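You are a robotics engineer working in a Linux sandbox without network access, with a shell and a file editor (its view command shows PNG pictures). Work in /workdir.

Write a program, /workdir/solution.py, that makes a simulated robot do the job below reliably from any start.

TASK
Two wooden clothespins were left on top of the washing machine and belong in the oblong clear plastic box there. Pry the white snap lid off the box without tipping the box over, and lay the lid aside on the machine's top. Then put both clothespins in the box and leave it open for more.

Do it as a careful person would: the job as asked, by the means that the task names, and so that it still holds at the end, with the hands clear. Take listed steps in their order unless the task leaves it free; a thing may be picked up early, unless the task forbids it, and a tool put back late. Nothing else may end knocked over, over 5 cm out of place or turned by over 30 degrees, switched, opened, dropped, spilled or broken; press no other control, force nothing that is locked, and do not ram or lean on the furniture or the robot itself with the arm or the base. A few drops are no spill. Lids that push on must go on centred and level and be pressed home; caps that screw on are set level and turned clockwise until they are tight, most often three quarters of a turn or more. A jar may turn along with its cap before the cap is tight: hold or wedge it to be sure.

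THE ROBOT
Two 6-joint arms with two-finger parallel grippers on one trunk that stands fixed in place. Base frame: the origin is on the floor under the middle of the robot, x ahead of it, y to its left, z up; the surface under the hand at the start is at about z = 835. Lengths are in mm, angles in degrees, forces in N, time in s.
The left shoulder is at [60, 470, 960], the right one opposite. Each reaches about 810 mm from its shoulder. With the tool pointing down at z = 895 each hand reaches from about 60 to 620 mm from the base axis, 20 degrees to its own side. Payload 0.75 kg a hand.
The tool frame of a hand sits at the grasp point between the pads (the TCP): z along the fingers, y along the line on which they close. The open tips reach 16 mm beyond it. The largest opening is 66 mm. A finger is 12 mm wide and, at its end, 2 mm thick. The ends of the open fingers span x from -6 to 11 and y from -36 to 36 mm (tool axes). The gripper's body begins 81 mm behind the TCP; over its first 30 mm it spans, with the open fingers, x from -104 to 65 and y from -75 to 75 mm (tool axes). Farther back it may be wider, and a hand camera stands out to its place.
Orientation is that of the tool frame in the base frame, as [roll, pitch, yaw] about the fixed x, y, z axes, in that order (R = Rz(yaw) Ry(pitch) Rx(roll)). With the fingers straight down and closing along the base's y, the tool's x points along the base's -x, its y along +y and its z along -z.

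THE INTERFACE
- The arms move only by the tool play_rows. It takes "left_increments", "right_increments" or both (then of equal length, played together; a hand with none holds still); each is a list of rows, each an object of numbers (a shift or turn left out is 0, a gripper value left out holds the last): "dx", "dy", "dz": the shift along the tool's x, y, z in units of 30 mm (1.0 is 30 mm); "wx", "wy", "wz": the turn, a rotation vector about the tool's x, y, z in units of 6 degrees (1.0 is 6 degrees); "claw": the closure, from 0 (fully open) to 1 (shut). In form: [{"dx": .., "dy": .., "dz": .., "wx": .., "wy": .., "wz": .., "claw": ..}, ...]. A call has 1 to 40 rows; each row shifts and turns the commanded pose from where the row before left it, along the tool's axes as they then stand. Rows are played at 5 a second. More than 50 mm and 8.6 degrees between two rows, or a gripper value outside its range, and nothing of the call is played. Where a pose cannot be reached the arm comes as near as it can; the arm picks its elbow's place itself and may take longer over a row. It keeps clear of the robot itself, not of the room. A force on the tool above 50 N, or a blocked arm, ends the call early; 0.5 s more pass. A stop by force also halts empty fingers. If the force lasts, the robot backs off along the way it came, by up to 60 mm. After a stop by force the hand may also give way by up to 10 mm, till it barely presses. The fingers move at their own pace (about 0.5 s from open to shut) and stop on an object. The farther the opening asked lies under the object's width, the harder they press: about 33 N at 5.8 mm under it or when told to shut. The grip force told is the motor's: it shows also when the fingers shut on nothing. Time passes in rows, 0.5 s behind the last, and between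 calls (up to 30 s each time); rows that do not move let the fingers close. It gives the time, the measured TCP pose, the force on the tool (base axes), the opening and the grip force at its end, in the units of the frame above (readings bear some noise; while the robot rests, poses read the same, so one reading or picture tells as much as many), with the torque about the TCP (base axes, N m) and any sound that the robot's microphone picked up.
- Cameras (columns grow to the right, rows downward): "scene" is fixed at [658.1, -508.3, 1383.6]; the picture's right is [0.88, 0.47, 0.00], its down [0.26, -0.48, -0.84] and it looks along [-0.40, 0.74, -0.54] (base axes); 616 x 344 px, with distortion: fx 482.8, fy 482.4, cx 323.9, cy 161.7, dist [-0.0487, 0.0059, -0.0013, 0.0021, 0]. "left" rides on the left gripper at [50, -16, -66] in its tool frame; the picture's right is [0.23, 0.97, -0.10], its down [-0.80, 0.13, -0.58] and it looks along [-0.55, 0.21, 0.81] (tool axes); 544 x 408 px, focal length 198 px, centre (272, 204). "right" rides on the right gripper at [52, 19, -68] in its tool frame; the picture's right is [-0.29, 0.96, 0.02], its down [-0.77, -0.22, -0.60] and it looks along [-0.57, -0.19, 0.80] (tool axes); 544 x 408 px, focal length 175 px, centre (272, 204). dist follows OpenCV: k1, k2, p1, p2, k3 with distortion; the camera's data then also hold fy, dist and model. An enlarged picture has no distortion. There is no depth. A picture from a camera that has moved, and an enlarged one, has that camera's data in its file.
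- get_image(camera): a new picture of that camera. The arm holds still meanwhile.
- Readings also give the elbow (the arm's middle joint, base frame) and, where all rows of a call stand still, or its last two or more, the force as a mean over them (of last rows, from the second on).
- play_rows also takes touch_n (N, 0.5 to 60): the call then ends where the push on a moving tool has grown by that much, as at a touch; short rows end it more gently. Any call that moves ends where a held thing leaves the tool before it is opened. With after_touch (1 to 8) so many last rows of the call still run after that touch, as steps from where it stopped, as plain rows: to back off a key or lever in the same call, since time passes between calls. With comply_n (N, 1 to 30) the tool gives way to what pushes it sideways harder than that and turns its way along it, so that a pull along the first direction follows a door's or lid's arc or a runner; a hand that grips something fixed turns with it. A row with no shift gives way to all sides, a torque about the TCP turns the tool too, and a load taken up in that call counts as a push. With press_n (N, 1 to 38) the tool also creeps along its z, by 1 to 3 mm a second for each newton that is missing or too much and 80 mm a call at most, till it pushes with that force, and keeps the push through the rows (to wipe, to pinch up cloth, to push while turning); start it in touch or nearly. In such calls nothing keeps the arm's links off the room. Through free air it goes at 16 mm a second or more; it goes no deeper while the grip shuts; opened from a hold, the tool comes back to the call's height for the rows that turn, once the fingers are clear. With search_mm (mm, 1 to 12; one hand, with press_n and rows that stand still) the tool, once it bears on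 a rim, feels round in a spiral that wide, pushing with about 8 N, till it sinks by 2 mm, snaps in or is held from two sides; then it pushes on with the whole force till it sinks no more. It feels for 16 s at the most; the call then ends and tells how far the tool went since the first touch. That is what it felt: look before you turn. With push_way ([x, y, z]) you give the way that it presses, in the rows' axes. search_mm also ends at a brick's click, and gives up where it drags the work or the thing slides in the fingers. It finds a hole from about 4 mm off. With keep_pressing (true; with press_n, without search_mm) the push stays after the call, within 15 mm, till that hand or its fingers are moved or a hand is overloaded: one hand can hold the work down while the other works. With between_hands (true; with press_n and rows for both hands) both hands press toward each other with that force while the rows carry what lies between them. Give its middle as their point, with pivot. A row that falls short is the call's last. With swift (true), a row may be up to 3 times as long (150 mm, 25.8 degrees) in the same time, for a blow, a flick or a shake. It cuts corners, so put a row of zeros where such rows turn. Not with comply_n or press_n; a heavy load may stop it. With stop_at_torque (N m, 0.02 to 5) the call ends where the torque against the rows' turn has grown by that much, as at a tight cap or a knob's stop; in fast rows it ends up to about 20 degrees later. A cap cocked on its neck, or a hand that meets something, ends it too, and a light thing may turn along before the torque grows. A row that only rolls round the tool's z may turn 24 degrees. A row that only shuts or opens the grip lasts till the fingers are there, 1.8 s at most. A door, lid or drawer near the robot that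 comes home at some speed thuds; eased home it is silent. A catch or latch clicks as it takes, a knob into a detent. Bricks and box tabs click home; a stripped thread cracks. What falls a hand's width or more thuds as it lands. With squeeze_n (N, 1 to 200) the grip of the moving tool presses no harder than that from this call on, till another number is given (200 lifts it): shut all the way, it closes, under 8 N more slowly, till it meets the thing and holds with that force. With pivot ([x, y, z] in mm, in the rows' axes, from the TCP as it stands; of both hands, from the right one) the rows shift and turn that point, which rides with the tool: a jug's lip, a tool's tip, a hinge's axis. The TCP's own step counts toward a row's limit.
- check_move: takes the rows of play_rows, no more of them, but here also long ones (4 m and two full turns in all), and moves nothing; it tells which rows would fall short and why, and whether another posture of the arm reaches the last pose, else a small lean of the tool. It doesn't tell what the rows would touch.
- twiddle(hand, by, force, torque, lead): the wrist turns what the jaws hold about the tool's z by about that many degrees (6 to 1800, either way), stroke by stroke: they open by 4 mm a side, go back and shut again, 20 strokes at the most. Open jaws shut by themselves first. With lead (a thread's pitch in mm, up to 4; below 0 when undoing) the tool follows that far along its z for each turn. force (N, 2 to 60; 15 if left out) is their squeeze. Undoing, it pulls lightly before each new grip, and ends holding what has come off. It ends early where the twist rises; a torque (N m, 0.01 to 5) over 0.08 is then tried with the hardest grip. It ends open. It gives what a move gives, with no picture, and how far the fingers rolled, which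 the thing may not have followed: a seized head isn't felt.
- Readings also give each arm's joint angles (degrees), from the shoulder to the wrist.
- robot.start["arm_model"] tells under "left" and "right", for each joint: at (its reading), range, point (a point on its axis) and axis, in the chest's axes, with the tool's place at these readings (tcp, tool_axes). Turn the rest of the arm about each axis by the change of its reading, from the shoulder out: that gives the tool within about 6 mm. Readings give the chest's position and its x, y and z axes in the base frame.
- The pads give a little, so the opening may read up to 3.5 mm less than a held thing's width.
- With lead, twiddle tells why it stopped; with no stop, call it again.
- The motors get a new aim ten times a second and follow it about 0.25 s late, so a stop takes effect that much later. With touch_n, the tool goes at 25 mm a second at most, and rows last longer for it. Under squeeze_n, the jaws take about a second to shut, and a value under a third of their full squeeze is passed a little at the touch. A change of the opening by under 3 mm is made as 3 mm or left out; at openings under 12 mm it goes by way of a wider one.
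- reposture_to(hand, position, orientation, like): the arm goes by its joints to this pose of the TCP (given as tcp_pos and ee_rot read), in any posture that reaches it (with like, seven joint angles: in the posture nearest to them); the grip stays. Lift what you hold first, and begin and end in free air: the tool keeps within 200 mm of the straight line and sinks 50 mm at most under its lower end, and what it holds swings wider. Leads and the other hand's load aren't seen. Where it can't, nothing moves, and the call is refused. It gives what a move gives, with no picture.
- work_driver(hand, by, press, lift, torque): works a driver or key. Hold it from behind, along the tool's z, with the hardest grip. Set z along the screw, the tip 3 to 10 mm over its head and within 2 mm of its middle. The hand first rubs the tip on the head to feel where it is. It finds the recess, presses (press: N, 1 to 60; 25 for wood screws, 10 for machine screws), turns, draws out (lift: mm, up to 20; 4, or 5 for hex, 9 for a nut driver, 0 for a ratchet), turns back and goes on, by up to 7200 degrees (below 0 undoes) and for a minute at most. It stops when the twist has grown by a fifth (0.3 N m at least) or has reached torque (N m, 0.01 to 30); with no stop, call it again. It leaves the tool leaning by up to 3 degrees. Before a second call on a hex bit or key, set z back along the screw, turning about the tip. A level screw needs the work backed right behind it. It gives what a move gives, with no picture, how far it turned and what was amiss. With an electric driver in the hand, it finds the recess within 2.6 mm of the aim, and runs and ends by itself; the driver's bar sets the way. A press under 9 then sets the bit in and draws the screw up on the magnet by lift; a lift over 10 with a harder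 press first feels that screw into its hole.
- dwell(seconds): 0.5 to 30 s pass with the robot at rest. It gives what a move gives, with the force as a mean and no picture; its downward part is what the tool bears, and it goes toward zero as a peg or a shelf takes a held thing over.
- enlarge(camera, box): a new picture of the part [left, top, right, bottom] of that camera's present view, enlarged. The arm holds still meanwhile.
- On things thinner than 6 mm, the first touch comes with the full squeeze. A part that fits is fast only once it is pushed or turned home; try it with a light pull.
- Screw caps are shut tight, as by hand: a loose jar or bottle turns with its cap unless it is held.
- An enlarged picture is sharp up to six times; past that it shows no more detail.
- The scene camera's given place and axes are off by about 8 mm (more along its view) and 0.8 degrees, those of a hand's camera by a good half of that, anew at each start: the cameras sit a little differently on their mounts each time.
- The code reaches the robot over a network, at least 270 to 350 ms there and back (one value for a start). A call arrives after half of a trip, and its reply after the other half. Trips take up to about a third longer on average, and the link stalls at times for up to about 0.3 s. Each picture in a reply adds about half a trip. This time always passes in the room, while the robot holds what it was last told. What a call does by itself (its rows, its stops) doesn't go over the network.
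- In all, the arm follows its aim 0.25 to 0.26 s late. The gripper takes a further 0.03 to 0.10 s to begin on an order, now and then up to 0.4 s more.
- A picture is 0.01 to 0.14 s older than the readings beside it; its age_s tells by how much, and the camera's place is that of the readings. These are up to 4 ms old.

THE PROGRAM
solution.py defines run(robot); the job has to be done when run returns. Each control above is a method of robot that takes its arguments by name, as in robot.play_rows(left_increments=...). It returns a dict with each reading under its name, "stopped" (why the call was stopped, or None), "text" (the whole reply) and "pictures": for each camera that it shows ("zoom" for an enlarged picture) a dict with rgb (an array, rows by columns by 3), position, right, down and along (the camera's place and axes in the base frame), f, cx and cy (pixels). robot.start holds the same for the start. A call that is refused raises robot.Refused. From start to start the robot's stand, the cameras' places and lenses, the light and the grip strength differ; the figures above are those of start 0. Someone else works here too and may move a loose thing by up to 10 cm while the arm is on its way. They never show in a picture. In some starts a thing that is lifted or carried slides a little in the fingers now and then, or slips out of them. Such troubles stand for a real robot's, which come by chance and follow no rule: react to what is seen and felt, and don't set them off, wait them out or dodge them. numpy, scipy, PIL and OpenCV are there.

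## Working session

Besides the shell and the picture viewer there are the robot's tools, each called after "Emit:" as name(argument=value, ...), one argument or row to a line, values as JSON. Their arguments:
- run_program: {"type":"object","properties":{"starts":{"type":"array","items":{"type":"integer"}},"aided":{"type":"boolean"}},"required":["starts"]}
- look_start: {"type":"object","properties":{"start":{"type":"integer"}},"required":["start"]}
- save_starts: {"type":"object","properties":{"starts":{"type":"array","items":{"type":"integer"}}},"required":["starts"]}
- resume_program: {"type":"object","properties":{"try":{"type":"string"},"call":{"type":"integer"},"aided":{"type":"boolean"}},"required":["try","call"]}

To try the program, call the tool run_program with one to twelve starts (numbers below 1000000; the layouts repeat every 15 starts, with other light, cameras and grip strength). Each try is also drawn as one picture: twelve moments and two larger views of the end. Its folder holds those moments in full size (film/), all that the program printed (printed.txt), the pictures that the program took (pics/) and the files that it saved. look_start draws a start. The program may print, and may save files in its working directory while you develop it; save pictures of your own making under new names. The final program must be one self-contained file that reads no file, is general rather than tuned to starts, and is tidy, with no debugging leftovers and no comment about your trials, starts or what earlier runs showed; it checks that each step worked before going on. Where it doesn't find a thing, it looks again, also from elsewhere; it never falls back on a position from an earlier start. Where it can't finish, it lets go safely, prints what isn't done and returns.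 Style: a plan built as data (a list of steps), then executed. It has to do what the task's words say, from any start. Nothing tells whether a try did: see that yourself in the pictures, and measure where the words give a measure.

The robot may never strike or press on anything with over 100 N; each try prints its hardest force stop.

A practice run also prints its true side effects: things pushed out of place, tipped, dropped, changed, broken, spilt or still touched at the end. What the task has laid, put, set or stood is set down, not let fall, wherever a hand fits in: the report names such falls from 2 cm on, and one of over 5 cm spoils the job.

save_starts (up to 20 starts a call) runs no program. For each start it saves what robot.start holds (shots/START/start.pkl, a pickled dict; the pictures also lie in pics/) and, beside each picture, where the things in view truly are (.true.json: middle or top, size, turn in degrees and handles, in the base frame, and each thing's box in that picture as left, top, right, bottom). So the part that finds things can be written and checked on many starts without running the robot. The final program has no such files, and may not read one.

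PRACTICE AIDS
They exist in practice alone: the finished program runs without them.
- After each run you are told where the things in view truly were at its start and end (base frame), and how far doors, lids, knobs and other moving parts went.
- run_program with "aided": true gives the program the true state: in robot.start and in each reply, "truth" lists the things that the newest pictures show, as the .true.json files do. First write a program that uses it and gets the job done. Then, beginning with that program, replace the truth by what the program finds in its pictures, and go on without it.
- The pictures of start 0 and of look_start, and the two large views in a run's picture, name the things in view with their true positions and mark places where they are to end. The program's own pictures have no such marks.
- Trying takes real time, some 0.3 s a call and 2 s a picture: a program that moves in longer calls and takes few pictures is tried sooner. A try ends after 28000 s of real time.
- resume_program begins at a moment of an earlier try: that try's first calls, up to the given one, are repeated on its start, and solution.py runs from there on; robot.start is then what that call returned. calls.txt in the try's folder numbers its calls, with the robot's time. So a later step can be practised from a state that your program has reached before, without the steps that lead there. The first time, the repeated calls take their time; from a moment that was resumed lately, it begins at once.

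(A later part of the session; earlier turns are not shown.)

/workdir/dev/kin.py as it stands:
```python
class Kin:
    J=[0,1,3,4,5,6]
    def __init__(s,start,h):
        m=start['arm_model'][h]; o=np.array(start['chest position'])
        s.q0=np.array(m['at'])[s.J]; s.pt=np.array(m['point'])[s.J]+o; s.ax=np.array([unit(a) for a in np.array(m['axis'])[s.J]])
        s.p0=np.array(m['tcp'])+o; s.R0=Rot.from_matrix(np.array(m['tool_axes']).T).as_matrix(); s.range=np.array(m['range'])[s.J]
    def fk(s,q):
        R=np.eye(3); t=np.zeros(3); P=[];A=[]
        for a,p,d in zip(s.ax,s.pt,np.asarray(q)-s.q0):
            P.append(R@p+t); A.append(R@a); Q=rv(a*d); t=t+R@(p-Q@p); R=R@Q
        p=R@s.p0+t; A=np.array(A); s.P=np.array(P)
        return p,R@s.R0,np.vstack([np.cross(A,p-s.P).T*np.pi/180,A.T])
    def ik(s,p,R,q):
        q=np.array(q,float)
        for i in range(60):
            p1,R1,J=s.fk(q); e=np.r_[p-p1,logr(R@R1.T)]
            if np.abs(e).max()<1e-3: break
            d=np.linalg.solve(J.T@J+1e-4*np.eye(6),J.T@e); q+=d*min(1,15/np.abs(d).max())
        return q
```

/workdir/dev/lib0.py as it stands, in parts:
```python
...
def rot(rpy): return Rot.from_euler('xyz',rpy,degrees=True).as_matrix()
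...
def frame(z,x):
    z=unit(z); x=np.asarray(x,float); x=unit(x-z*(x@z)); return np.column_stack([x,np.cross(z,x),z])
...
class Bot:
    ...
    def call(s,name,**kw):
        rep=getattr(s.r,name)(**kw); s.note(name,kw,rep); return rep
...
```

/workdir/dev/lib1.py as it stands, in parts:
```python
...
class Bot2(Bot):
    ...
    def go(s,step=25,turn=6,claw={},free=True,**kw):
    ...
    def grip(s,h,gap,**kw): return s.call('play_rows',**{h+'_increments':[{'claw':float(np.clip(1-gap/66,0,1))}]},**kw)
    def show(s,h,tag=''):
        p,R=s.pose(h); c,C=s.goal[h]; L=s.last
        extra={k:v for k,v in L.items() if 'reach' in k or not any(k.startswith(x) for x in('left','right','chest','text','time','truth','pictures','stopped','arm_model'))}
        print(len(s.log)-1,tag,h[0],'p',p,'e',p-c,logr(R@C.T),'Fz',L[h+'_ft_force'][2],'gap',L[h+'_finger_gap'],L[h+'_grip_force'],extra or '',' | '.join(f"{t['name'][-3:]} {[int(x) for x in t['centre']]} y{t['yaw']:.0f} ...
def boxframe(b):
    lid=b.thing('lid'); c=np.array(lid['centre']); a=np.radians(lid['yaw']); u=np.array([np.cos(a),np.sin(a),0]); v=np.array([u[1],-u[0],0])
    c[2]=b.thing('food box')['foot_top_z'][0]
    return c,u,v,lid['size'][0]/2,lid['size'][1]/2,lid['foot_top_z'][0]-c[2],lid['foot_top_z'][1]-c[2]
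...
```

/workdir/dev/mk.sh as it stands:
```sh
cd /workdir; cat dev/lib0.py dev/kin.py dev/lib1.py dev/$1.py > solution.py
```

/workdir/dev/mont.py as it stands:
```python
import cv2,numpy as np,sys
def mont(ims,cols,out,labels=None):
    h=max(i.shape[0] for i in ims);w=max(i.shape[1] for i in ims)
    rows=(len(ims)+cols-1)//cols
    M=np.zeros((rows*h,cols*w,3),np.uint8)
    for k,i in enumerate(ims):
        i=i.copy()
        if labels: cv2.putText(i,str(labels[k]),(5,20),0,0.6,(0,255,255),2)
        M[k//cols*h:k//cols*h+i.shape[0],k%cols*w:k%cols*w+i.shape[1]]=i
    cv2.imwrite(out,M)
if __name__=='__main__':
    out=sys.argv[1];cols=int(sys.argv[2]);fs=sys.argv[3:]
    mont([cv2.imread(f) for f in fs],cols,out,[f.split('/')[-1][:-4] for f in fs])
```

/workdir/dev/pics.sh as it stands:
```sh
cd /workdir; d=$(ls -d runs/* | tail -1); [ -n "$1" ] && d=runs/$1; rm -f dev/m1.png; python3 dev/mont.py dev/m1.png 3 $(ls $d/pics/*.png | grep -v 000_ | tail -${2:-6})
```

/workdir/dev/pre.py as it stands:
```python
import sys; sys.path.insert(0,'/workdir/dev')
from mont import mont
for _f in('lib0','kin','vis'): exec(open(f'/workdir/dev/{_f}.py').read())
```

Emit:
run_program(
  starts=[13],
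  aided=true,
)

```text
start 13: the program ran to its end; ended at 27 s after 19 calls; force stops 0; side effects: food box was pushed out of place; food box is still touched; food box/cap is still touched; picture: runs/009_start13/film.png
truly, at the start (base frame, mm): food box middle [461.0, -64.0, 875.0], turned 96.0 degrees; wooden clothespin middle [482.0, 112.0, 853.0], turned 96.0 degrees; wooden clothespin middle [580.0, 114.0, 853.0], turned 173.0 degrees; lid middle [461.0, -64.0, 903.0], turned 96.0 degrees; washing machine program dial middle [335.0, -53.0, 773.0], turned to -0.0 degrees (shut 0.0, open 315.0); washing machine soap drawer middle [405.0, 136.0, 766.0], slid to 0.0 (shut 0.0, open 200.0); washing machine power button middle [360.0, -206.0, 757.0], slid to -0.0 (shut 0.0, open 2.0); tumble dryer start button middle [281.0, 313.0, 757.0], slid to -0.0 (shut 0.0, open 2.0); washing machine start button middle [372.0, -311.0, 757.0], slid to -0.0 (shut 0.0, open 2.0)
truly, at the end (base frame, mm): food box middle [473.0, -79.0, 887.0], turned 99.0 degrees; wooden clothespin middle [482.0, 112.0, 853.0], turned 96.0 degrees; food box top [473.0, -79.0, 862.0], turned 99.0 degrees; wooden clothespin middle [580.0, 114.0, 853.0], turned 173.0 degrees; lid middle [473.0, -79.0, 915.0], turned 99.0 degrees; washing machine program dial middle [335.0, -53.0, 773.0], turned to -0.0 degrees (shut 0.0, open 315.0); washing machine soap drawer middle [405.0, 136.0, 766.0], slid to 0.0 (shut 0.0, open 200.0); green goblet middle [760.0, 206.0, 921.0], turned -96.0 degrees; pillar candle middle [838.0, -12.0, 884.0], turned 115.0 degrees
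truly, parts that move: washing machine program dial turns from 0 (shut) to 315 (open) degrees: -0 at the start, -0 to -0 on the way, -0 at the end; washing machine soap drawer slides from 0 (shut) to 200 (open) mm: 0 at the start, 0 to 0 on the way, 0 at the end; washing machine power button slides from 0 (shut) to 2 (open) mm: -0 at the start, -0 to -0 on the way, -0 at the end; tumble dryer start button slides from 0 (shut) to 2 (open) mm: -0 at the start, -0 to -0 on the way, -0 at the end; washing machine start button slides from 0 (shut) to 2 (open) mm: -0 at the start, -0 to -0 on the way, -0 at the end
2  l p [450.1  49.4 898.7] e [0.9 0.8 0.4] [-0.3  0.2  0.2] Fz 3.1 gap 66.1 0.1  box [461, -64, 875] y96 t0 | lid [461, -64, 903] y96 t0
3  l p [450.4  38.  868.1] e [ 0.2 -0.7 -0.2] [-0.3  0.2  0.2] Fz 3.3 gap 66.1 0.1  box [461, -64, 875] y96 t0 | lid [461, -64, 903] y96 t0
5 0 l p [451.6  28.8 867.8] e [ 0.3  0.1 -0.5] [ 0.1 -0.1  0.1] Fz 3.2 gap 66.1 0.1  box [461, -64, 875] y96 t0 | lid [461, -64, 903] y96 t0
6 5 l p [451.9  24.2 867.6] e [ 0.1  0.4 -0.7] [ 0.1 -0.1  0.1] Fz 3.6 gap 66.1 0.2  box [461, -64, 875] y96 t0 | lid [461, -64, 903] y96 t0
7 10 l p [452.3  19.  867.3] e [ 0.   0.2 -1. ] [ 0.1 -0.1  0.1] Fz 3.0 gap 66.1 0.0  box [461, -64, 875] y96 t0 | lid [461, -64, 903] y96 t0
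8 15 l p [452.8  14.4 867. ] e [-0.   0.6 -1.3] [ 0.1 -0.1  0.1] Fz 3.5 gap 66.1 0.0  box [461, -64, 875] y96 t0 | lid [461, -64, 903] y96 t0
10 20 l p [453.8   9.  867. ] e [ 0.5  0.1 -1.3] [0.1 0.  0.1] Fz 3.8 gap 66.1 0.1  box [461, -64, 875] y96 t0 | lid [461, -64, 903] y96 t0
11 25 l p [454.3   4.4 867. ] e [ 0.4  0.5 -1.3] [ 0.2 -0.  -0. ] Fz 3.9 gap 66.1 0.0  box [463, -66, 875] y96 t0 | lid [463, -66, 903] y96 t0
12 30 l p [454.3  -0.7 867.5] e [-0.1  0.4 -0.8] [ 0.2 -0.  -0. ] Fz 2.5 gap 66.1 0.1  box [465, -69, 875] y96 t0 | lid [465, -69, 903] y96 t0
13 35 l p [454.4  -5.1 867.1] e [-0.5  1.  -1.2] [ 0.2 -0.  -0. ] Fz 4.7 gap 66.1 0.0  box [466, -72, 875] y96 t0 | lid [466, -72, 903] y96 t0
15  l p [455.4  -6.2 866.7] e [ 0.5 -0.1 -1.6] [ 0.2  0.  -0. ] Fz 3.2 gap 41.2 27.2  box [475, -79, 875] y100 t0 | lid [475, -79, 903] y100 t0
18 35 l p [454.1  -5.7 878.5] e [-0.8  0.4 -4.8] [ 0.5  0.4 -0.2] Fz -10.1 gap 41.2 27.5  box [473, -79, 887] y99 t0 | lid [473, -79, 915] y99 t0
```

```bash
cd /workdir; sh dev/pics.sh
```

```text
(no output)
```

View /workdir/dev/m1.png

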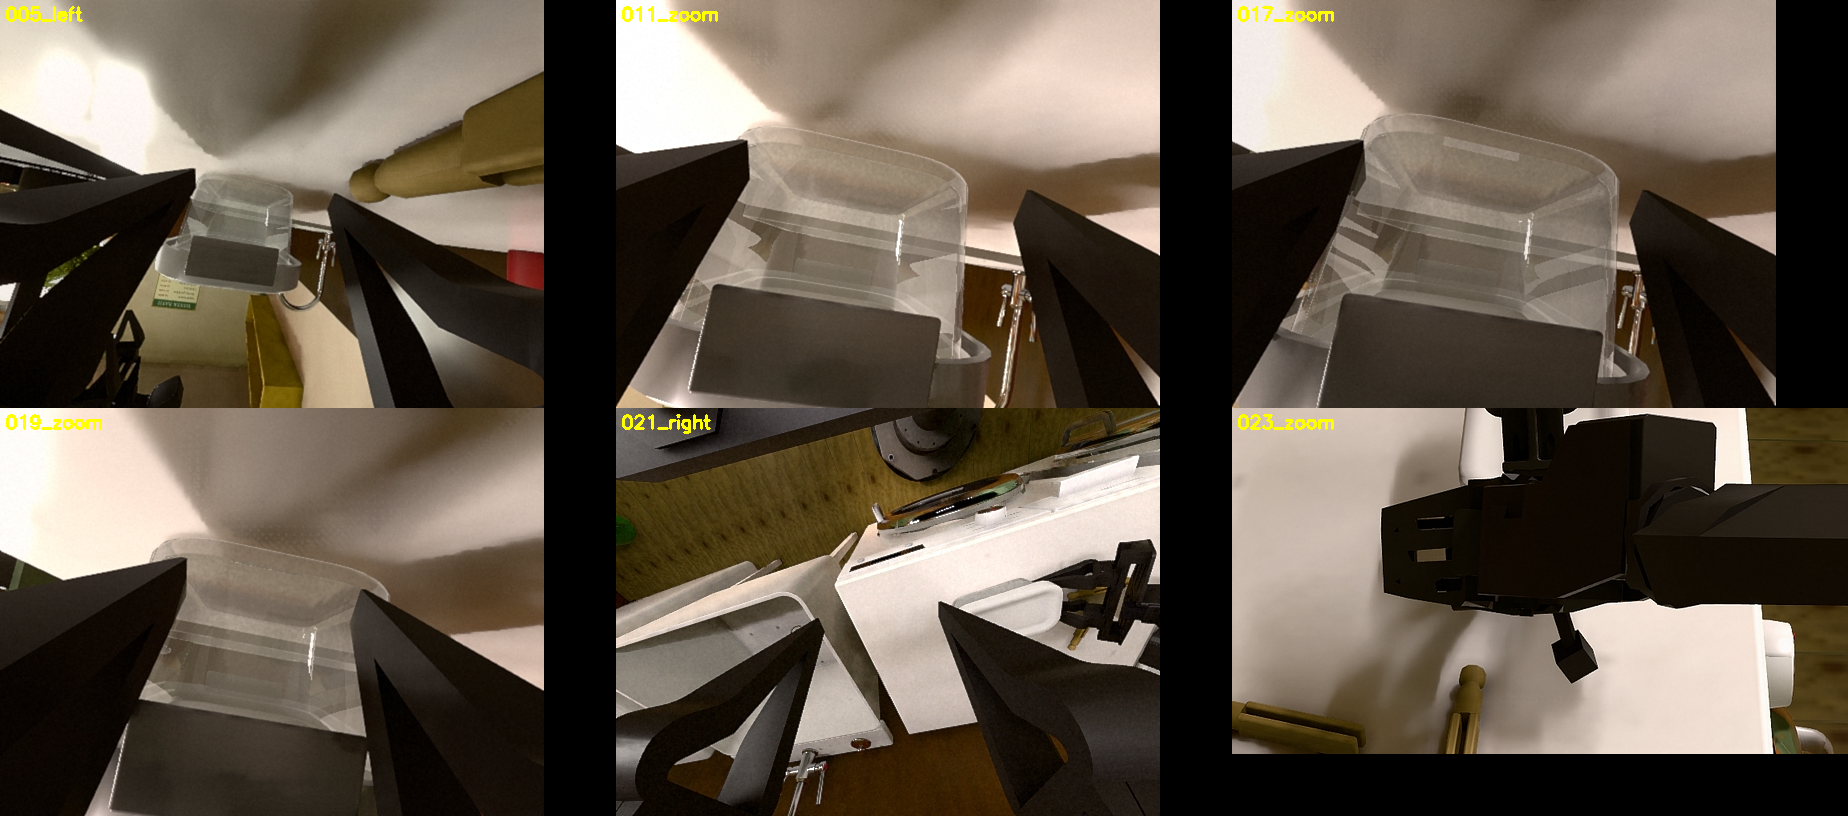

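```bash
cd /workdir; cat > dev/e5.py <<'E'
def run(robot):
    b=Bot2(robot); c,u,v,hl,hw,z1,z2=boxframe(b)
    th=np.radians(40); d=-u*np.cos(th)-Z*np.sin(th)
    RL=frame(d,-Z)
    b.go(left=(c+u*150+Z*150,RL),right=(c-v*110+u*10+Z*150,frame(v-Z*0.6+u*0.5,-Z)))
    b.go(right=(c-v*90+u*20+Z*60,frame(v-Z*0.6+u*0.5,-Z)))
    g=c+u*hl+Z*12-d*16-v*11
    b.go(left=(g+u*20+Z*30,RL))
    b.go(left=(g+u*10,RL),step=8); b.show('left')
    for s in(15,20,25,30,35,40,45):
        b.go(left=(g-u*s,RL),step=2.5,free=False); b.show('left',s)
    b.call('enlarge',camera='left',box=[130,100,400,300])
    b.call('enlarge',camera='right',box=[130,80,400,280])
    b.grip('left',0,squeeze_n=10); b.show('left')
    b.call('enlarge',camera='left',box=[130,100,400,300])
    b.grip('left',0,squeeze_n=200); b.show('left')
    b.call('dwell',seconds=5); b.show('left')
    b.call('enlarge',camera='left',box=[130,100,400,300])
    b.call('enlarge',camera='right',box=[130,80,400,280])
    b.call('get_image',camera='right')
E
sh dev/mk.sh e5
```

```text
(no output)
```

Emit:
run_program(
  starts=[13],
  aided=true,
)

```text
start 13: the program ran to its end; ended at 34 s after 20 calls; force stops 0; side effects: food box is still touched; food box/cap is still touched; picture: runs/010_start13/film.png
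truly, at the start (base frame, mm): food box middle [461.0, -64.0, 875.0], turned 96.0 degrees; wooden clothespin middle [482.0, 112.0, 853.0], turned 96.0 degrees; wooden clothespin middle [580.0, 114.0, 853.0], turned 173.0 degrees; lid middle [461.0, -64.0, 903.0], turned 96.0 degrees; washing machine program dial middle [335.0, -53.0, 773.0], turned to -0.0 degrees (shut 0.0, open 315.0); washing machine soap drawer middle [405.0, 136.0, 766.0], slid to 0.0 (shut 0.0, open 200.0); washing machine power button middle [360.0, -206.0, 757.0], slid to -0.0 (shut 0.0, open 2.0); tumble dryer start button middle [281.0, 313.0, 757.0], slid to -0.0 (shut 0.0, open 2.0); washing machine start button middle [372.0, -311.0, 757.0], slid to -0.0 (shut 0.0, open 2.0)
truly, at the end (base frame, mm): food box middle [466.0, -89.0, 876.0], turned 100.0 degrees; wooden clothespin middle [482.0, 112.0, 853.0], turned 96.0 degrees; food box top [466.0, -89.0, 850.0], turned 100.0 degrees; wooden clothespin middle [580.0, 114.0, 853.0], turned 173.0 degrees; lid middle [466.0, -89.0, 903.0], turned 100.0 degrees; washing machine program dial middle [335.0, -53.0, 773.0], turned to -0.0 degrees (shut 0.0, open 315.0); washing machine soap drawer middle [405.0, 136.0, 766.0], slid to 0.0 (shut 0.0, open 200.0); washing machine power button middle [360.0, -206.0, 757.0], slid to -0.0 (shut 0.0, open 2.0); washing machine start button middle [372.0, -311.0, 757.0], slid to -0.0 (shut 0.0, open 2.0); green goblet middle [760.0, 206.0, 921.0], turned -96.0 degrees; pillar candle middle [838.0, -12.0, 884.0], turned 115.0 degrees; washing machine door middle [343.0, -59.0, 438.0], turned to 0.0 degrees (shut 0.0, open 130.0)
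truly, parts that move: washing machine program dial turns from 0 (shut) to 315 (open) degrees: -0 at the start, -0 to -0 on the way, -0 at the end; washing machine soap drawer slides from 0 (shut) to 200 (open) mm: 0 at the start, 0 to 0 on the way, 0 at the end; washing machine power button slides from 0 (shut) to 2 (open) mm: -0 at the start, -0 to -0 on the way, -0 at the end; tumble dryer start button slides from 0 (shut) to 2 (open) mm: -0 at the start, -0 to -0 on the way, -0 at the end; washing machine start button slides from 0 (shut) to 2 (open) mm: -0 at the start, -0 to -0 on the way, -0 at the end; washing machine door turns from 0 (shut) to 130 (open) degrees: 0 at the start, 0 to 0 on the way, 0 at the end
4  l p [439.8  37.1 868.4] e [ 0.5 -0.4  0.1] [-0.1  0.2  0.1] Fz 4.6 gap 66.1 0.2  box [461, -64, 875] y96 t0 | lid [461, -64, 903] y96 t0
5 15 l p [442.1  13.2 867.7] e [ 0.2  0.5 -0.6] [-0.1  0.1 -0.1] Fz 2.7 gap 66.1 0.0  box [461, -64, 875] y96 t0 | lid [461, -64, 903] y96 t0
6 20 l p [442.6   7.7 867.2] e [ 0.2 -0.  -1.1] [-0.1  0.1  0. ] Fz 3.9 gap 66.1 0.0  box [461, -64, 875] y96 t0 | lid [461, -64, 903] y96 t0
7 25 l p [444.3   3.  867.8] e [ 1.4  0.3 -0.5] [-0.1 -0.1  0.1] Fz 3.8 gap 66.1 0.1  box [461, -64, 875] y96 t0 | lid [461, -64, 903] y96 t0
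8 30 l p [443.7  -1.1 866.6] e [ 0.3  1.1 -1.7] [-0.1  0.1 -0.1] Fz 3.0 gap 66.1 0.1  box [461, -64, 875] y96 t0 | lid [461, -64, 903] y96 t0
9 35 l p [445.   -6.  867.1] e [ 1.   1.2 -1.2] [-0.1  0.1  0. ] Fz 3.4 gap 66.1 0.1  box [462, -66, 875] y97 t0 | lid [462, -66, 903] y97 t0
10 40 l p [445.1 -11.5 867.5] e [ 0.6  0.7 -0.8] [-0.  0. -0.] Fz 2.9 gap 66.1 0.0  box [462, -72, 875] y97 t0 | lid [462, -72, 903] y97 t0
11 45 l p [445.4 -16.6 866.8] e [ 0.4  0.6 -1.5] [-0.1  0.1  0. ] Fz 3.5 gap 66.1 0.0  box [462, -77, 875] y97 t0 | lid [462, -77, 903] y97 t0
14  l p [445.9 -17.3 866.8] e [ 0.9 -0.1 -1.5] [-0.  -0.   0.1] Fz 3.1 gap 42.0 8.7  box [466, -89, 875] y100 t0 | lid [466, -89, 903] y100 t0
16  l p [445.9 -17.3 866.8] e [ 0.9 -0.1 -1.5] [-0.  -0.   0.1] Fz 3.7 gap 41.2 26.2  box [466, -89, 876] y100 t0 | lid [466, -89, 903] y100 t0
17  l p [445.9 -17.3 866.8] e [ 0.9 -0.1 -1.5] [-0.  -0.   0.1] Fz 3.1 gap 41.2 26.7  box [466, -89, 876] y100 t0 | lid [466, -89, 903] y100 t0
```

```bash
cd /workdir; sh dev/pics.sh
```

```text
(no output)
```

View /workdir/dev/m1.png

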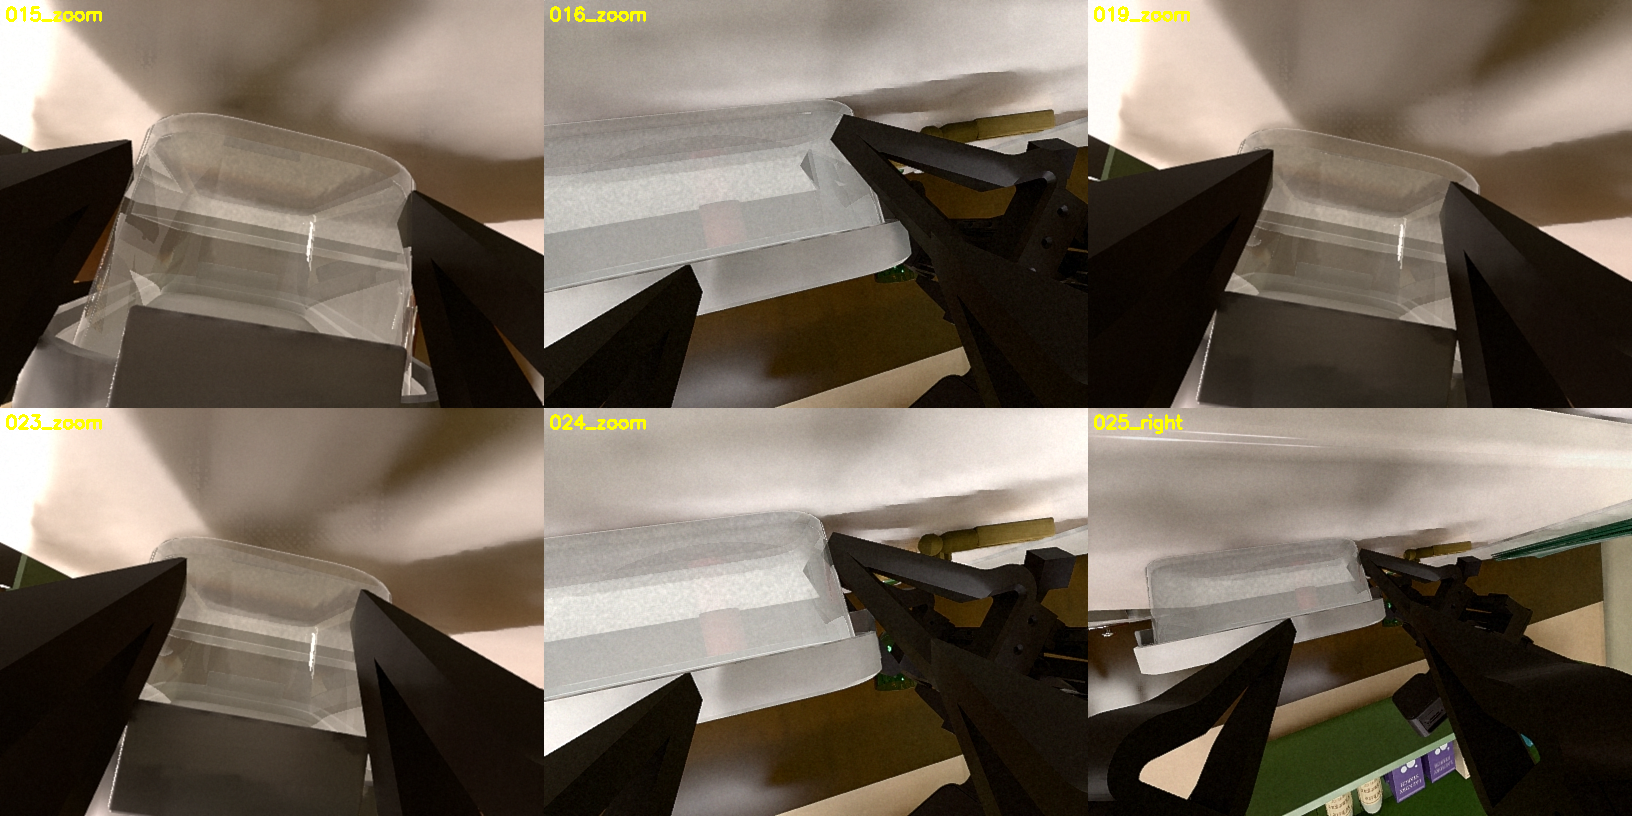

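```bash
cd /workdir; cat > dev/t.py <<'E'
exec(open('dev/pre.py').read())
for i in range(20):
    d=pickle.load(open(f'shots/{i}/start.pkl','rb')); s=''
    for h in('left','right'):
        R=rot(d[h+'_ee_rot']);p=d['pictures'][h]
        s+=f"{R.T@(p['position']-d[h+'_tcp_pos'])} {np.round(R.T@p['along'],2).tolist()}   "
    print(i,s)
E
python3 dev/t.py
sed -i 's/th=np.radians(40)/th=np.radians(34)/; s/g=c+u\*hl+Z\*12-d\*16-v\*11/g=c+u*hl+Z*8-d*16-v*9/; s/for s in(15,20,25,30,35,40,45)/for s in(25,30,35,40,45,50,55)/' dev/e5.py; sh dev/mk.sh e5
```

```text
0 [ 50.5 -15.1 -67.1] [-0.55, 0.21, 0.81]   [ 53.1  18.2 -68. ] [-0.57, -0.19, 0.8]   
1 [ 54.3 -15.1 -71.2] [-0.55, 0.09, 0.83]   [ 50.7  16.8 -65.1] [-0.61, -0.15, 0.78]   
2 [ 53.7 -14.2 -68.3] [-0.59, 0.16, 0.79]   [ 54.3  11.7 -66.4] [-0.54, -0.16, 0.83]   
3 [ 52.9 -12.3 -69. ] [-0.63, 0.22, 0.75]   [ 48.6  13.2 -69.8] [-0.6, -0.13, 0.79]   
4 [ 47.2 -16.8 -69.2] [-0.58, 0.12, 0.8]   [ 55.9   7.4 -68.8] [-0.59, -0.2, 0.78]   
5 [ 53.3  -8.7 -70.5] [-0.6, 0.09, 0.8]   [ 49.1   7.2 -65. ] [-0.54, -0.21, 0.82]   
6 [ 47.   -8.4 -67.4] [-0.52, 0.07, 0.85]   [ 49.9   6.2 -70.1] [-0.54, -0.19, 0.82]   
7 [ 47.9 -16.3 -70.3] [-0.62, 0.12, 0.77]   [ 57.1   8.3 -69.9] [-0.55, -0.09, 0.83]   
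8 [ 49.9 -11.2 -70.5] [-0.63, 0.18, 0.76]   [ 49.9  14.1 -70.9] [-0.52, -0.08, 0.85]   
9 [ 50.5 -15.2 -69.8] [-0.63, 0.12, 0.76]   [ 51.5  11.  -65.9] [-0.54, -0.2, 0.82]   
10 [ 49.2 -18.6 -68.7] [-0.6, 0.12, 0.79]   [ 50.6  16.1 -70. ] [-0.57, -0.21, 0.8]   
11 [ 45.8  -5.6 -65.9] [-0.54, 0.17, 0.82]   [ 45.7  17.3 -65.4] [-0.55, -0.18, 0.82]   
12 [ 46.9 -12.4 -68.6] [-0.61, 0.11, 0.78]   [ 56.3   9.6 -70.4] [-0.51, -0.2, 0.84]   
13 [ 46.6  -5.1 -65.4] [-0.54, 0.09, 0.84]   [ 55.8  13.5 -67.3] [-0.56, -0.1, 0.82]   
14 [ 51.9 -18.9 -69.8] [-0.53, 0.08, 0.85]   [ 53.   11.2 -69.3] [-0.53, -0.16, 0.83]   
15 [ 51.3  -6.1 -71.2] [-0.55, 0.08, 0.83]   [ 54.5  12.3 -70.2] [-0.62, -0.13, 0.77]   
16 [ 45.1 -17.3 -66. ] [-0.59, 0.17, 0.79]   [ 43.4  15.9 -64.6] [-0.59, -0.19, 0.78]   
17 [ 54.3 -14.8 -67.7] [-0.6, 0.23, 0.76]   [ 53.9  17.3 -70.5] [-0.56, -0.12, 0.82]   
18 [ 52.4  -9.8 -71.5] [-0.56, 0.12, 0.82]   [ 51.9  14.9 -70.8] [-0.6, -0.22, 0.77]   
19 [ 53.9 -12.9 -70.9] [-0.61, 0.11, 0.79]   [ 57.7   8.3 -67.9] [-0.57, -0.2, 0.8]   
```

Emit:
run_program(
  starts=[13],
  aided=true,
)

```text
start 13: the program ran to its end; ended at 37 s after 20 calls; force stops 0; side effects: the hand isn't clear of food box; picture: runs/011_start13/film.png
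truly, at the start (base frame, mm): food box middle [461.0, -64.0, 875.0], turned 96.0 degrees; wooden clothespin middle [482.0, 112.0, 853.0], turned 96.0 degrees; wooden clothespin middle [580.0, 114.0, 853.0], turned 173.0 degrees; lid middle [461.0, -64.0, 903.0], turned 96.0 degrees; washing machine program dial middle [335.0, -53.0, 773.0], turned to -0.0 degrees (shut 0.0, open 315.0); washing machine soap drawer middle [405.0, 136.0, 766.0], slid to 0.0 (shut 0.0, open 200.0); washing machine power button middle [360.0, -206.0, 757.0], slid to -0.0 (shut 0.0, open 2.0); tumble dryer start button middle [281.0, 313.0, 757.0], slid to -0.0 (shut 0.0, open 2.0); washing machine start button middle [372.0, -311.0, 757.0], slid to -0.0 (shut 0.0, open 2.0)
truly, at the end (base frame, mm): food box middle [471.0, -103.0, 875.0], turned 99.0 degrees; wooden clothespin middle [480.0, 111.0, 853.0], turned 99.0 degrees; food box top [471.0, -103.0, 850.0], turned 99.0 degrees; wooden clothespin middle [580.0, 114.0, 853.0], turned 173.0 degrees; lid middle [471.0, -103.0, 903.0], turned 99.0 degrees; washing machine program dial middle [335.0, -53.0, 773.0], turned to -0.0 degrees (shut 0.0, open 315.0); washing machine soap drawer middle [405.0, 136.0, 766.0], slid to 0.0 (shut 0.0, open 200.0); washing machine power button middle [360.0, -206.0, 757.0], slid to -0.0 (shut 0.0, open 2.0); washing machine start button middle [372.0, -311.0, 757.0], slid to -0.0 (shut 0.0, open 2.0); green goblet middle [760.0, 206.0, 921.0], turned -96.0 degrees; pillar candle middle [838.0, -12.0, 884.0], turned 115.0 degrees; washing machine door middle [343.0, -59.0, 438.0], turned to 0.0 degrees (shut 0.0, open 130.0)
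truly, parts that move: washing machine program dial turns from 0 (shut) to 315 (open) degrees: -0 at the start, -0 to -0 on the way, -0 at the end; washing machine soap drawer slides from 0 (shut) to 200 (open) mm: 0 at the start, 0 to 0 on the way, 0 at the end; washing machine power button slides from 0 (shut) to 2 (open) mm: -0 at the start, -0 to -0 on the way, -0 at the end; tumble dryer start button slides from 0 (shut) to 2 (open) mm: -0 at the start, -0 to -0 on the way, -0 at the end; washing machine start button slides from 0 (shut) to 2 (open) mm: -0 at the start, -0 to -0 on the way, -0 at the end; washing machine door turns from 0 (shut) to 130 (open) degrees: 0 at the start, 0 to 0 on the way, 0 at the end
4  l p [443.   37.2 867.2] e [ 1.8 -1.6  4.3] [-0.5 -0.5  0.2] Fz 7.2 gap 66.1 0.2  box [461, -64, 875] y96 t0 | lid [461, -64, 903] y96 t0
5 25 l p [445.4   4.6 862.7] e [ 0.6  0.7 -0.2] [-0.   0.   0.3] Fz 4.4 gap 66.1 0.0  box [461, -64, 875] y96 t0 | lid [461, -64, 903] y96 t0
6 30 l p [445.3  -0.5 862.7] e [-0.   0.5 -0.2] [-0.   0.1  0.2] Fz 4.6 gap 66.1 0.0  box [461, -64, 875] y96 t0 | lid [461, -64, 903] y96 t0
7 35 l p [446.2  -5.8 862.5] e [ 0.3  0.2 -0.4] [0.1 0.1 0.1] Fz 4.7 gap 66.1 0.1  box [462, -66, 875] y97 t0 | lid [462, -66, 903] y97 t0
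8 40 l p [446.9 -10.  862.3] e [ 0.5  1.  -0.6] [0.1 0.  0.2] Fz 4.8 gap 66.1 0.0  box [465, -69, 875] y97 t0 | lid [465, -69, 903] y97 t0
9 45 l p [448.4 -15.3 862.4] e [ 1.5  0.6 -0.5] [-0.   0.   0.3] Fz 4.3 gap 66.1 0.1  box [466, -74, 875] y97 t0 | lid [466, -74, 903] y97 t0
10 50 l p [448.9 -19.6 862.2] e [ 1.5  1.3 -0.7] [0.1 0.  0.3] Fz 4.1 gap 66.1 0.0  box [467, -78, 875] y97 t0 | lid [467, -78, 903] y97 t0
11 55 l p [448.  -24.8 862.2] e [ 0.1  1.1 -0.7] [0.1 0.1 0.2] Fz 5.6 gap 66.1 0.1  box [466, -84, 875] y97 t0 | lid [466, -84, 903] y97 t0
14  l p [448.6 -25.6 861.8] e [ 0.7  0.3 -1.1] [-0.   0.1  0.2] Fz 4.5 gap 0.0 10.7  box [471, -103, 875] y99 t0 | lid [471, -103, 903] y99 t0
16  l p [448.6 -25.6 861.8] e [ 0.7  0.3 -1.1] [-0.   0.1  0.2] Fz 3.9 gap 0.0 10.6  box [471, -103, 875] y99 t0 | lid [471, -103, 903] y99 t0
17  l p [448.6 -25.6 861.8] e [ 0.7  0.3 -1.1] [-0.   0.1  0.2] Fz 4.3 gap 0.0 10.7  box [471, -103, 875] y99 t0 | lid [471, -103, 903] y99 t0
```

```bash
cd /workdir; sh dev/pics.sh
```

```text
(no output)
```

View /workdir/dev/m1.png

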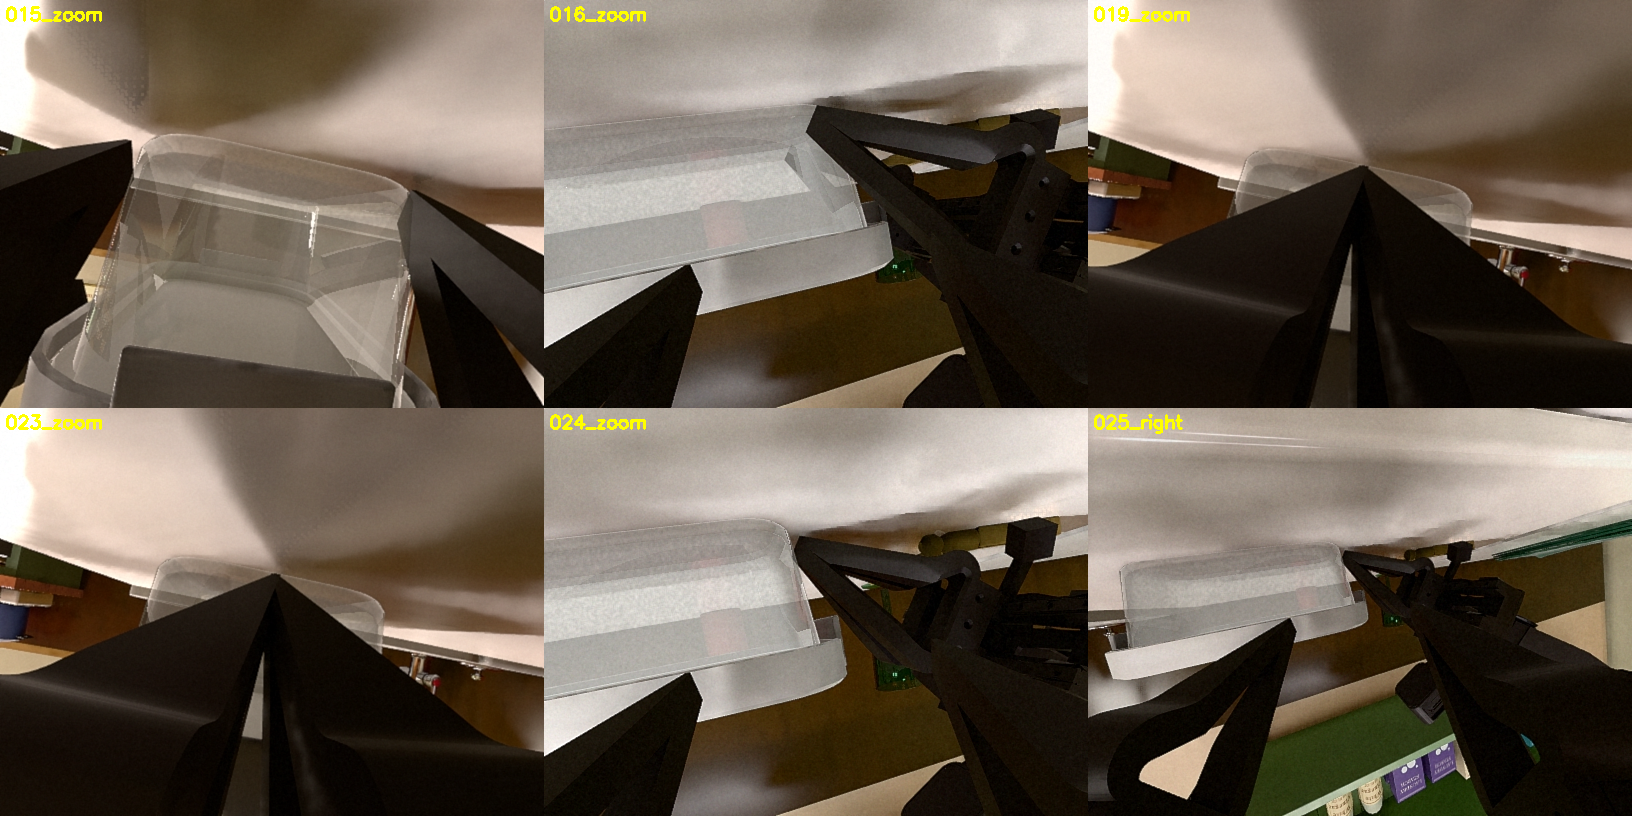

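```bash
cd /workdir; cat > dev/t.py <<'E'
exec(open('dev/pre.py').read())
np.set_printoptions(precision=2,formatter={'float':lambda x:'%6.2f'%x})
for run,h,I in(('008_start13','right',[5,6,7,8,9,11,12,13,14,16,17]),('008_start13','left',[2,3,5,9,16,17]),('007_start13','left',[2,3,20]),('006_start13','left',[4,6,12,13])):
    log=pickle.load(open(f'runs/{run}/log.pkl','rb'))
    K=Kin(log[0][3],h); print(run,h)
    for i in I:
        name,kw,cmd,d=log[i]
        q=np.array(d[h+'_joint angles'])[K.J]
        pm,Rm=np.array(d[h+'_tcp_pos']),rot(d[h+'_ee_rot'])
        qm=K.ik(pm,Rm,q); qc=K.ik(*cmd[h],q); J=K.fk(qm)[2]
        tau=J[:3].T@np.array(d[h+'_ft_force'])*180/np.pi/1000+J[3:].T@np.array(d[h+'_ft_torque'])
        print(i,'err',qc-qm,'tau',-tau)
E
python3 dev/t.py
```

```text
008_start13 right
5 err [  0.44   0.45  -0.44   0.04  -0.60  -0.25] tau [ -1.28   1.50  -3.24   1.77  -3.19   0.04]
6 err [  1.50   0.62  -0.56   0.24  -0.50  -0.25] tau [  2.60   2.05  -2.73   1.74  -2.54   0.01]
7 err [  2.13   0.58  -0.49   0.09  -0.33  -0.09] tau [  3.83   2.82  -2.38   1.66  -2.60   0.03]
8 err [  1.99  -2.74  -0.27   0.25   0.43   0.65] tau [  5.46  -6.83  -2.87   1.90   2.97   0.17]
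9 err [  1.94  -3.51  -0.35   0.79   0.68   0.79] tau [  7.58  -9.42  -2.32   1.78   4.99   0.16]
11 err [  1.92  -4.05  -0.35   0.88   0.72   0.69] tau [  7.87 -10.74  -2.45   1.91   5.74   0.18]
12 err [  1.90  -4.64  -0.44   0.74   0.81   0.86] tau [  8.54 -12.20  -2.77   2.15   6.59   0.18]
13 err [  1.90  -5.19  -0.58   0.58   0.94   0.92] tau [  8.57 -13.11  -2.92   2.24   7.16   0.17]
14 err [  1.89  -5.78  -0.57   0.64   0.99   0.65] tau [  8.74 -14.71  -3.39   2.51   8.02   0.16]
16 err [  1.90  -6.40  -0.53   0.63   0.97   0.72] tau [  9.73 -16.41  -3.13   2.62   9.23   0.19]
17 err [  1.97  -6.92  -0.78   0.59   0.94   1.32] tau [ -0.52  -0.06  -0.98   0.36  -0.95  -0.00]
008_start13 left
2 err [  0.34   1.89  -2.35  -0.33   1.10   0.36] tau [  0.67   3.08   1.75   0.03   0.37   0.03]
3 err [  0.10   3.53   0.93  -0.78   0.04   0.10] tau [ -0.38  12.37   5.38  -0.75  -1.38   0.02]
5 err [  0.10   3.51   0.97  -0.74   0.04  -0.00] tau [ -0.35  13.42   6.25  -0.74  -0.74  -0.00]
9 err [  0.41   3.92   0.07  -0.87   0.68   0.10] tau [  1.70  17.10   9.67  -0.43   2.24  -0.06]
16 err [  0.37   4.54  -1.16  -0.87   1.30   0.16] tau [  1.81  17.64  10.08  -0.48   2.46  -0.01]
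17 err [  0.35   4.56  -1.19  -0.92   1.39   0.15] tau [ -0.00   3.19   2.56  -0.23   1.72  -0.01]
007_start13 left
2 err [  0.25  -0.42   1.63  -0.17  -1.09  -0.37] tau [ -0.02  -0.49  -2.14   0.17  -2.98  -0.03]
3 err [  0.35   1.42   2.53  -0.57  -0.95  -0.15] tau [  1.39  13.81  10.04  -0.48   4.57  -0.01]
20 err [  0.40   2.04   1.80  -0.60  -0.48  -0.08] tau [  1.55  13.62   8.56  -0.51   2.70  -0.02]
006_start13 left
4 err [ -0.05  -1.53   0.14  -0.15  -0.03   0.00] tau [  0.85   2.33   6.65  -0.12   5.72  -0.01]
6 err [  0.10   1.03   1.01  -0.75  -0.38   0.01] tau [  0.56  10.13   9.29  -0.70   4.27  -0.02]
12 err [  0.11  -1.79   1.92  -0.30  -0.91  -0.39] tau [  0.61   3.64   4.64  -0.03   4.57  -0.05]
13 err [  0.26  -0.30   2.21  -0.46  -1.10  -0.23] tau [  1.32   8.00   6.71  -0.14   3.86  -0.03]
```

```bash
cd /workdir; cat > dev/t.py <<'E'
exec(open('dev/pre.py').read())
np.set_printoptions(precision=2,formatter={'float':lambda x:'%6.2f'%x})
for run,I in(('008_start13',[3,4,5,6,7,8,9,11,13,16,17]),('007_start13',[2,3,11,12,14,15,17,18,24])):
    log=pickle.load(open(f'runs/{run}/log.pkl','rb'))
    for i in I:
        name,kw,cmd,d=log[i]
        print(i,'R',d['right_ft_force'],d['right_ft_torque'],'L',d['left_ft_force'],d['left_ft_torque'])
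    print(d['right_joint angles'],d['left_joint angles'])
E
python3 dev/t.py
```

```text
3 R [-14.2, -0.4, 1.4] [-0.33, -0.08, -0.3] L [-9.1, 11.5, 19.7] [-0.11, -0.04, -0.01]
4 R [1.6, -0.7, 4.9] [0.18, 0.13, 0.39] L [-6.8, 9.2, 20.6] [0.15, 0.15, -0.06]
5 R [-15.1, -9.4, 5.5] [0.11, 0.1, 0.42] L [-6.7, 8.3, 21.4] [0.11, 0.05, -0.01]
6 R [-12.0, -16.5, 6.6] [-0.09, 0.12, 0.45] L [-0.4, 2.7, 26.2] [0.14, 0.24, -0.07]
7 R [-11.5, -19.2, 8.2] [-0.14, 0.13, 0.55] L [6.0, -2.4, 26.4] [0.12, 0.26, -0.07]
8 R [5.7, -8.9, -14.7] [-0.03, -0.17, 0.04] L [4.0, -2.8, 27.0] [0.14, 0.15, -0.03]
9 R [14.0, -7.7, -21.1] [-0.01, -0.17, 0.01] L [4.1, -1.2, 26.2] [0.08, 0.15, 0.01]
11 R [16.2, -6.6, -24.2] [-0.04, -0.21, -0.04] L [3.3, -0.5, 26.3] [0.1, 0.1, -0.02]
13 R [19.3, -5.4, -29.6] [-0.24, -0.3, -0.27] L [3.2, -0.5, 26.6] [-0.13, 0.01, 0.03]
16 R [25.5, -3.2, -37.3] [-0.46, -0.39, -0.39] L [3.9, -0.6, 26.6] [-0.2, 0.01, -0.01]
17 R [-3.6, -2.0, 0.4] [0.32, 0.11, 0.21] L [5.5, -7.3, 4.8] [0.21, 0.24, -0.07]
[16.3, 36.4, 0.0, 95.6, 82.2, 69.6, -34.9] [50.7, 62.4, 0.0, 16.4, 9.7, 81.8, 146.8]
2 R [-13.8, 0.0, 2.0] [-0.32, -0.09, -0.24] L [-8.5, 10.5, 0.4] [0.37, 0.16, 0.0]
3 R [-14.1, -0.3, 2.0] [-0.34, -0.06, -0.27] L [13.6, -13.4, 20.8] [0.16, 0.18, -0.04]
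11 R [17.0, 0.1, -9.8] [0.13, -0.03, 0.23] L [8.0, -6.6, 19.6] [-0.21, -0.05, 0.04]
12 R [18.0, 0.8, -11.8] [0.3, -0.03, 0.22] L [8.5, -8.3, 19.6] [-0.01, 0.0, 0.03]
14 R [17.8, 2.2, -13.3] [0.26, 0.0, 0.13] L [8.2, -7.7, 19.7] [-0.05, -0.02, 0.02]
15 R [18.9, 2.1, -18.2] [0.31, 0.01, 0.14] L [7.3, -6.6, 19.6] [-0.1, -0.08, 0.03]
17 R [17.8, 1.2, -19.0] [0.27, 0.03, 0.16] L [7.1, -6.7, 19.4] [-0.36, -0.09, 0.08]
18 R [15.6, 0.4, -17.7] [0.27, 0.03, 0.15] L [7.3, -5.6, 20.7] [-0.37, -0.1, 0.07]
24 R [1.7, -3.1, -17.8] [-0.32, -0.14, -0.49] L [2.4, 1.9, 21.7] [-0.23, -0.01, 0.05]
[17.1, 35.1, 0.0, 96.2, 87.2, 73.2, -38.2] [47.8, 56.4, 0.0, 26.6, 10.7, 80.1, 143.5]
```

```bash
cd /workdir; python3 -c "
import cv2
a=cv2.imread('runs/008_start13/film.png');print(a.shape);h=a.shape[0];cv2.imwrite('dev/m1.png',a[int(h*0.58):])"
```

```text
(1000, 1280, 3)
```

View /workdir/dev/m1.png

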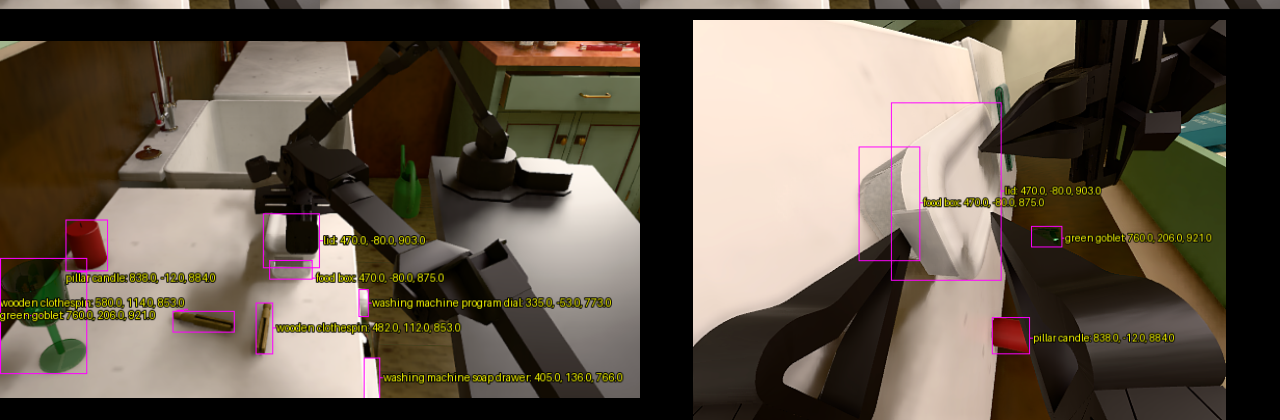

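```bash
cd /workdir; cat >> dev/lib1.py <<'E'
STIFF=np.array([3,2.6,4,4,4,2.])
def load(b,h,F):
    J=b.K[h].fk(b.q(h))[2]; b.trim[h]=J[:3].T@np.asarray(F)*180/np.pi/1000/STIFF
E
cat > dev/e6.py <<'E'
def run(robot):
    b=Bot2(robot); c,u,v,hl,hw,z1,z2=boxframe(b)
    th=np.radians(35); d=-u*np.cos(th)-Z*np.sin(th); RL=frame(d,-Z)
    gap=40
    def RR(t): t=np.radians(t); return frame(u*np.cos(t)-Z*np.sin(t),-v)
    def tip(p,t):
        R=RR(t); up=R[:,1]*np.sign(R[2,1]); return p-R[:,2]*16+up*gap/2,R
    b.go(left=(c+u*150+Z*150,RL),right=(c-u*170+Z*150,RR(17)),claw={'right':1-gap/66})
    g=c+u*hl+Z*30-d*16-v*9-u*22
    b.go(left=(g+u*30,RL)); b.go(left=(g,RL),step=5,free=False); b.show('left')
    b.grip('left',0); b.show('left')
    c=boxframe(b)[0]
    w=c-u*(hl-8)+Z*(z1-22)-v*4
    b.go(right=tip(w-u*40,17)); b.go(right=tip(w-u*10,17),step=8,free=False); b.show('right')
    b.go(right=tip(w,17),step=3,free=False); b.show('right')
    w=w+Z*6
    b.go(right=tip(w,17),step=2,free=False); b.show('right')
    b.call('enlarge',camera='right',box=[130,70,400,270]); b.call('enlarge',camera='left',box=[130,100,400,300])
    for F in(8,16,24):
        load(b,'right',u*F); load(b,'left',-u*F)
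        b.go(right=b.goal['right'],left=b.goal['left'],free=False); b.show('right',F); print(b.last['right_ft_force'],b.last['left_ft_force'])
    b.call('enlarge',camera='right',box=[130,70,400,270])
    for t in(22,27,32,37,42,47):
        b.go(right=tip(w,t),step=5,turn=1.5,free=False); b.show('right',t)
        if t in(27,37,47): b.call('enlarge',camera='right',box=[130,70,400,270])
E
sh dev/mk.sh e6
```

```text
(no output)
```

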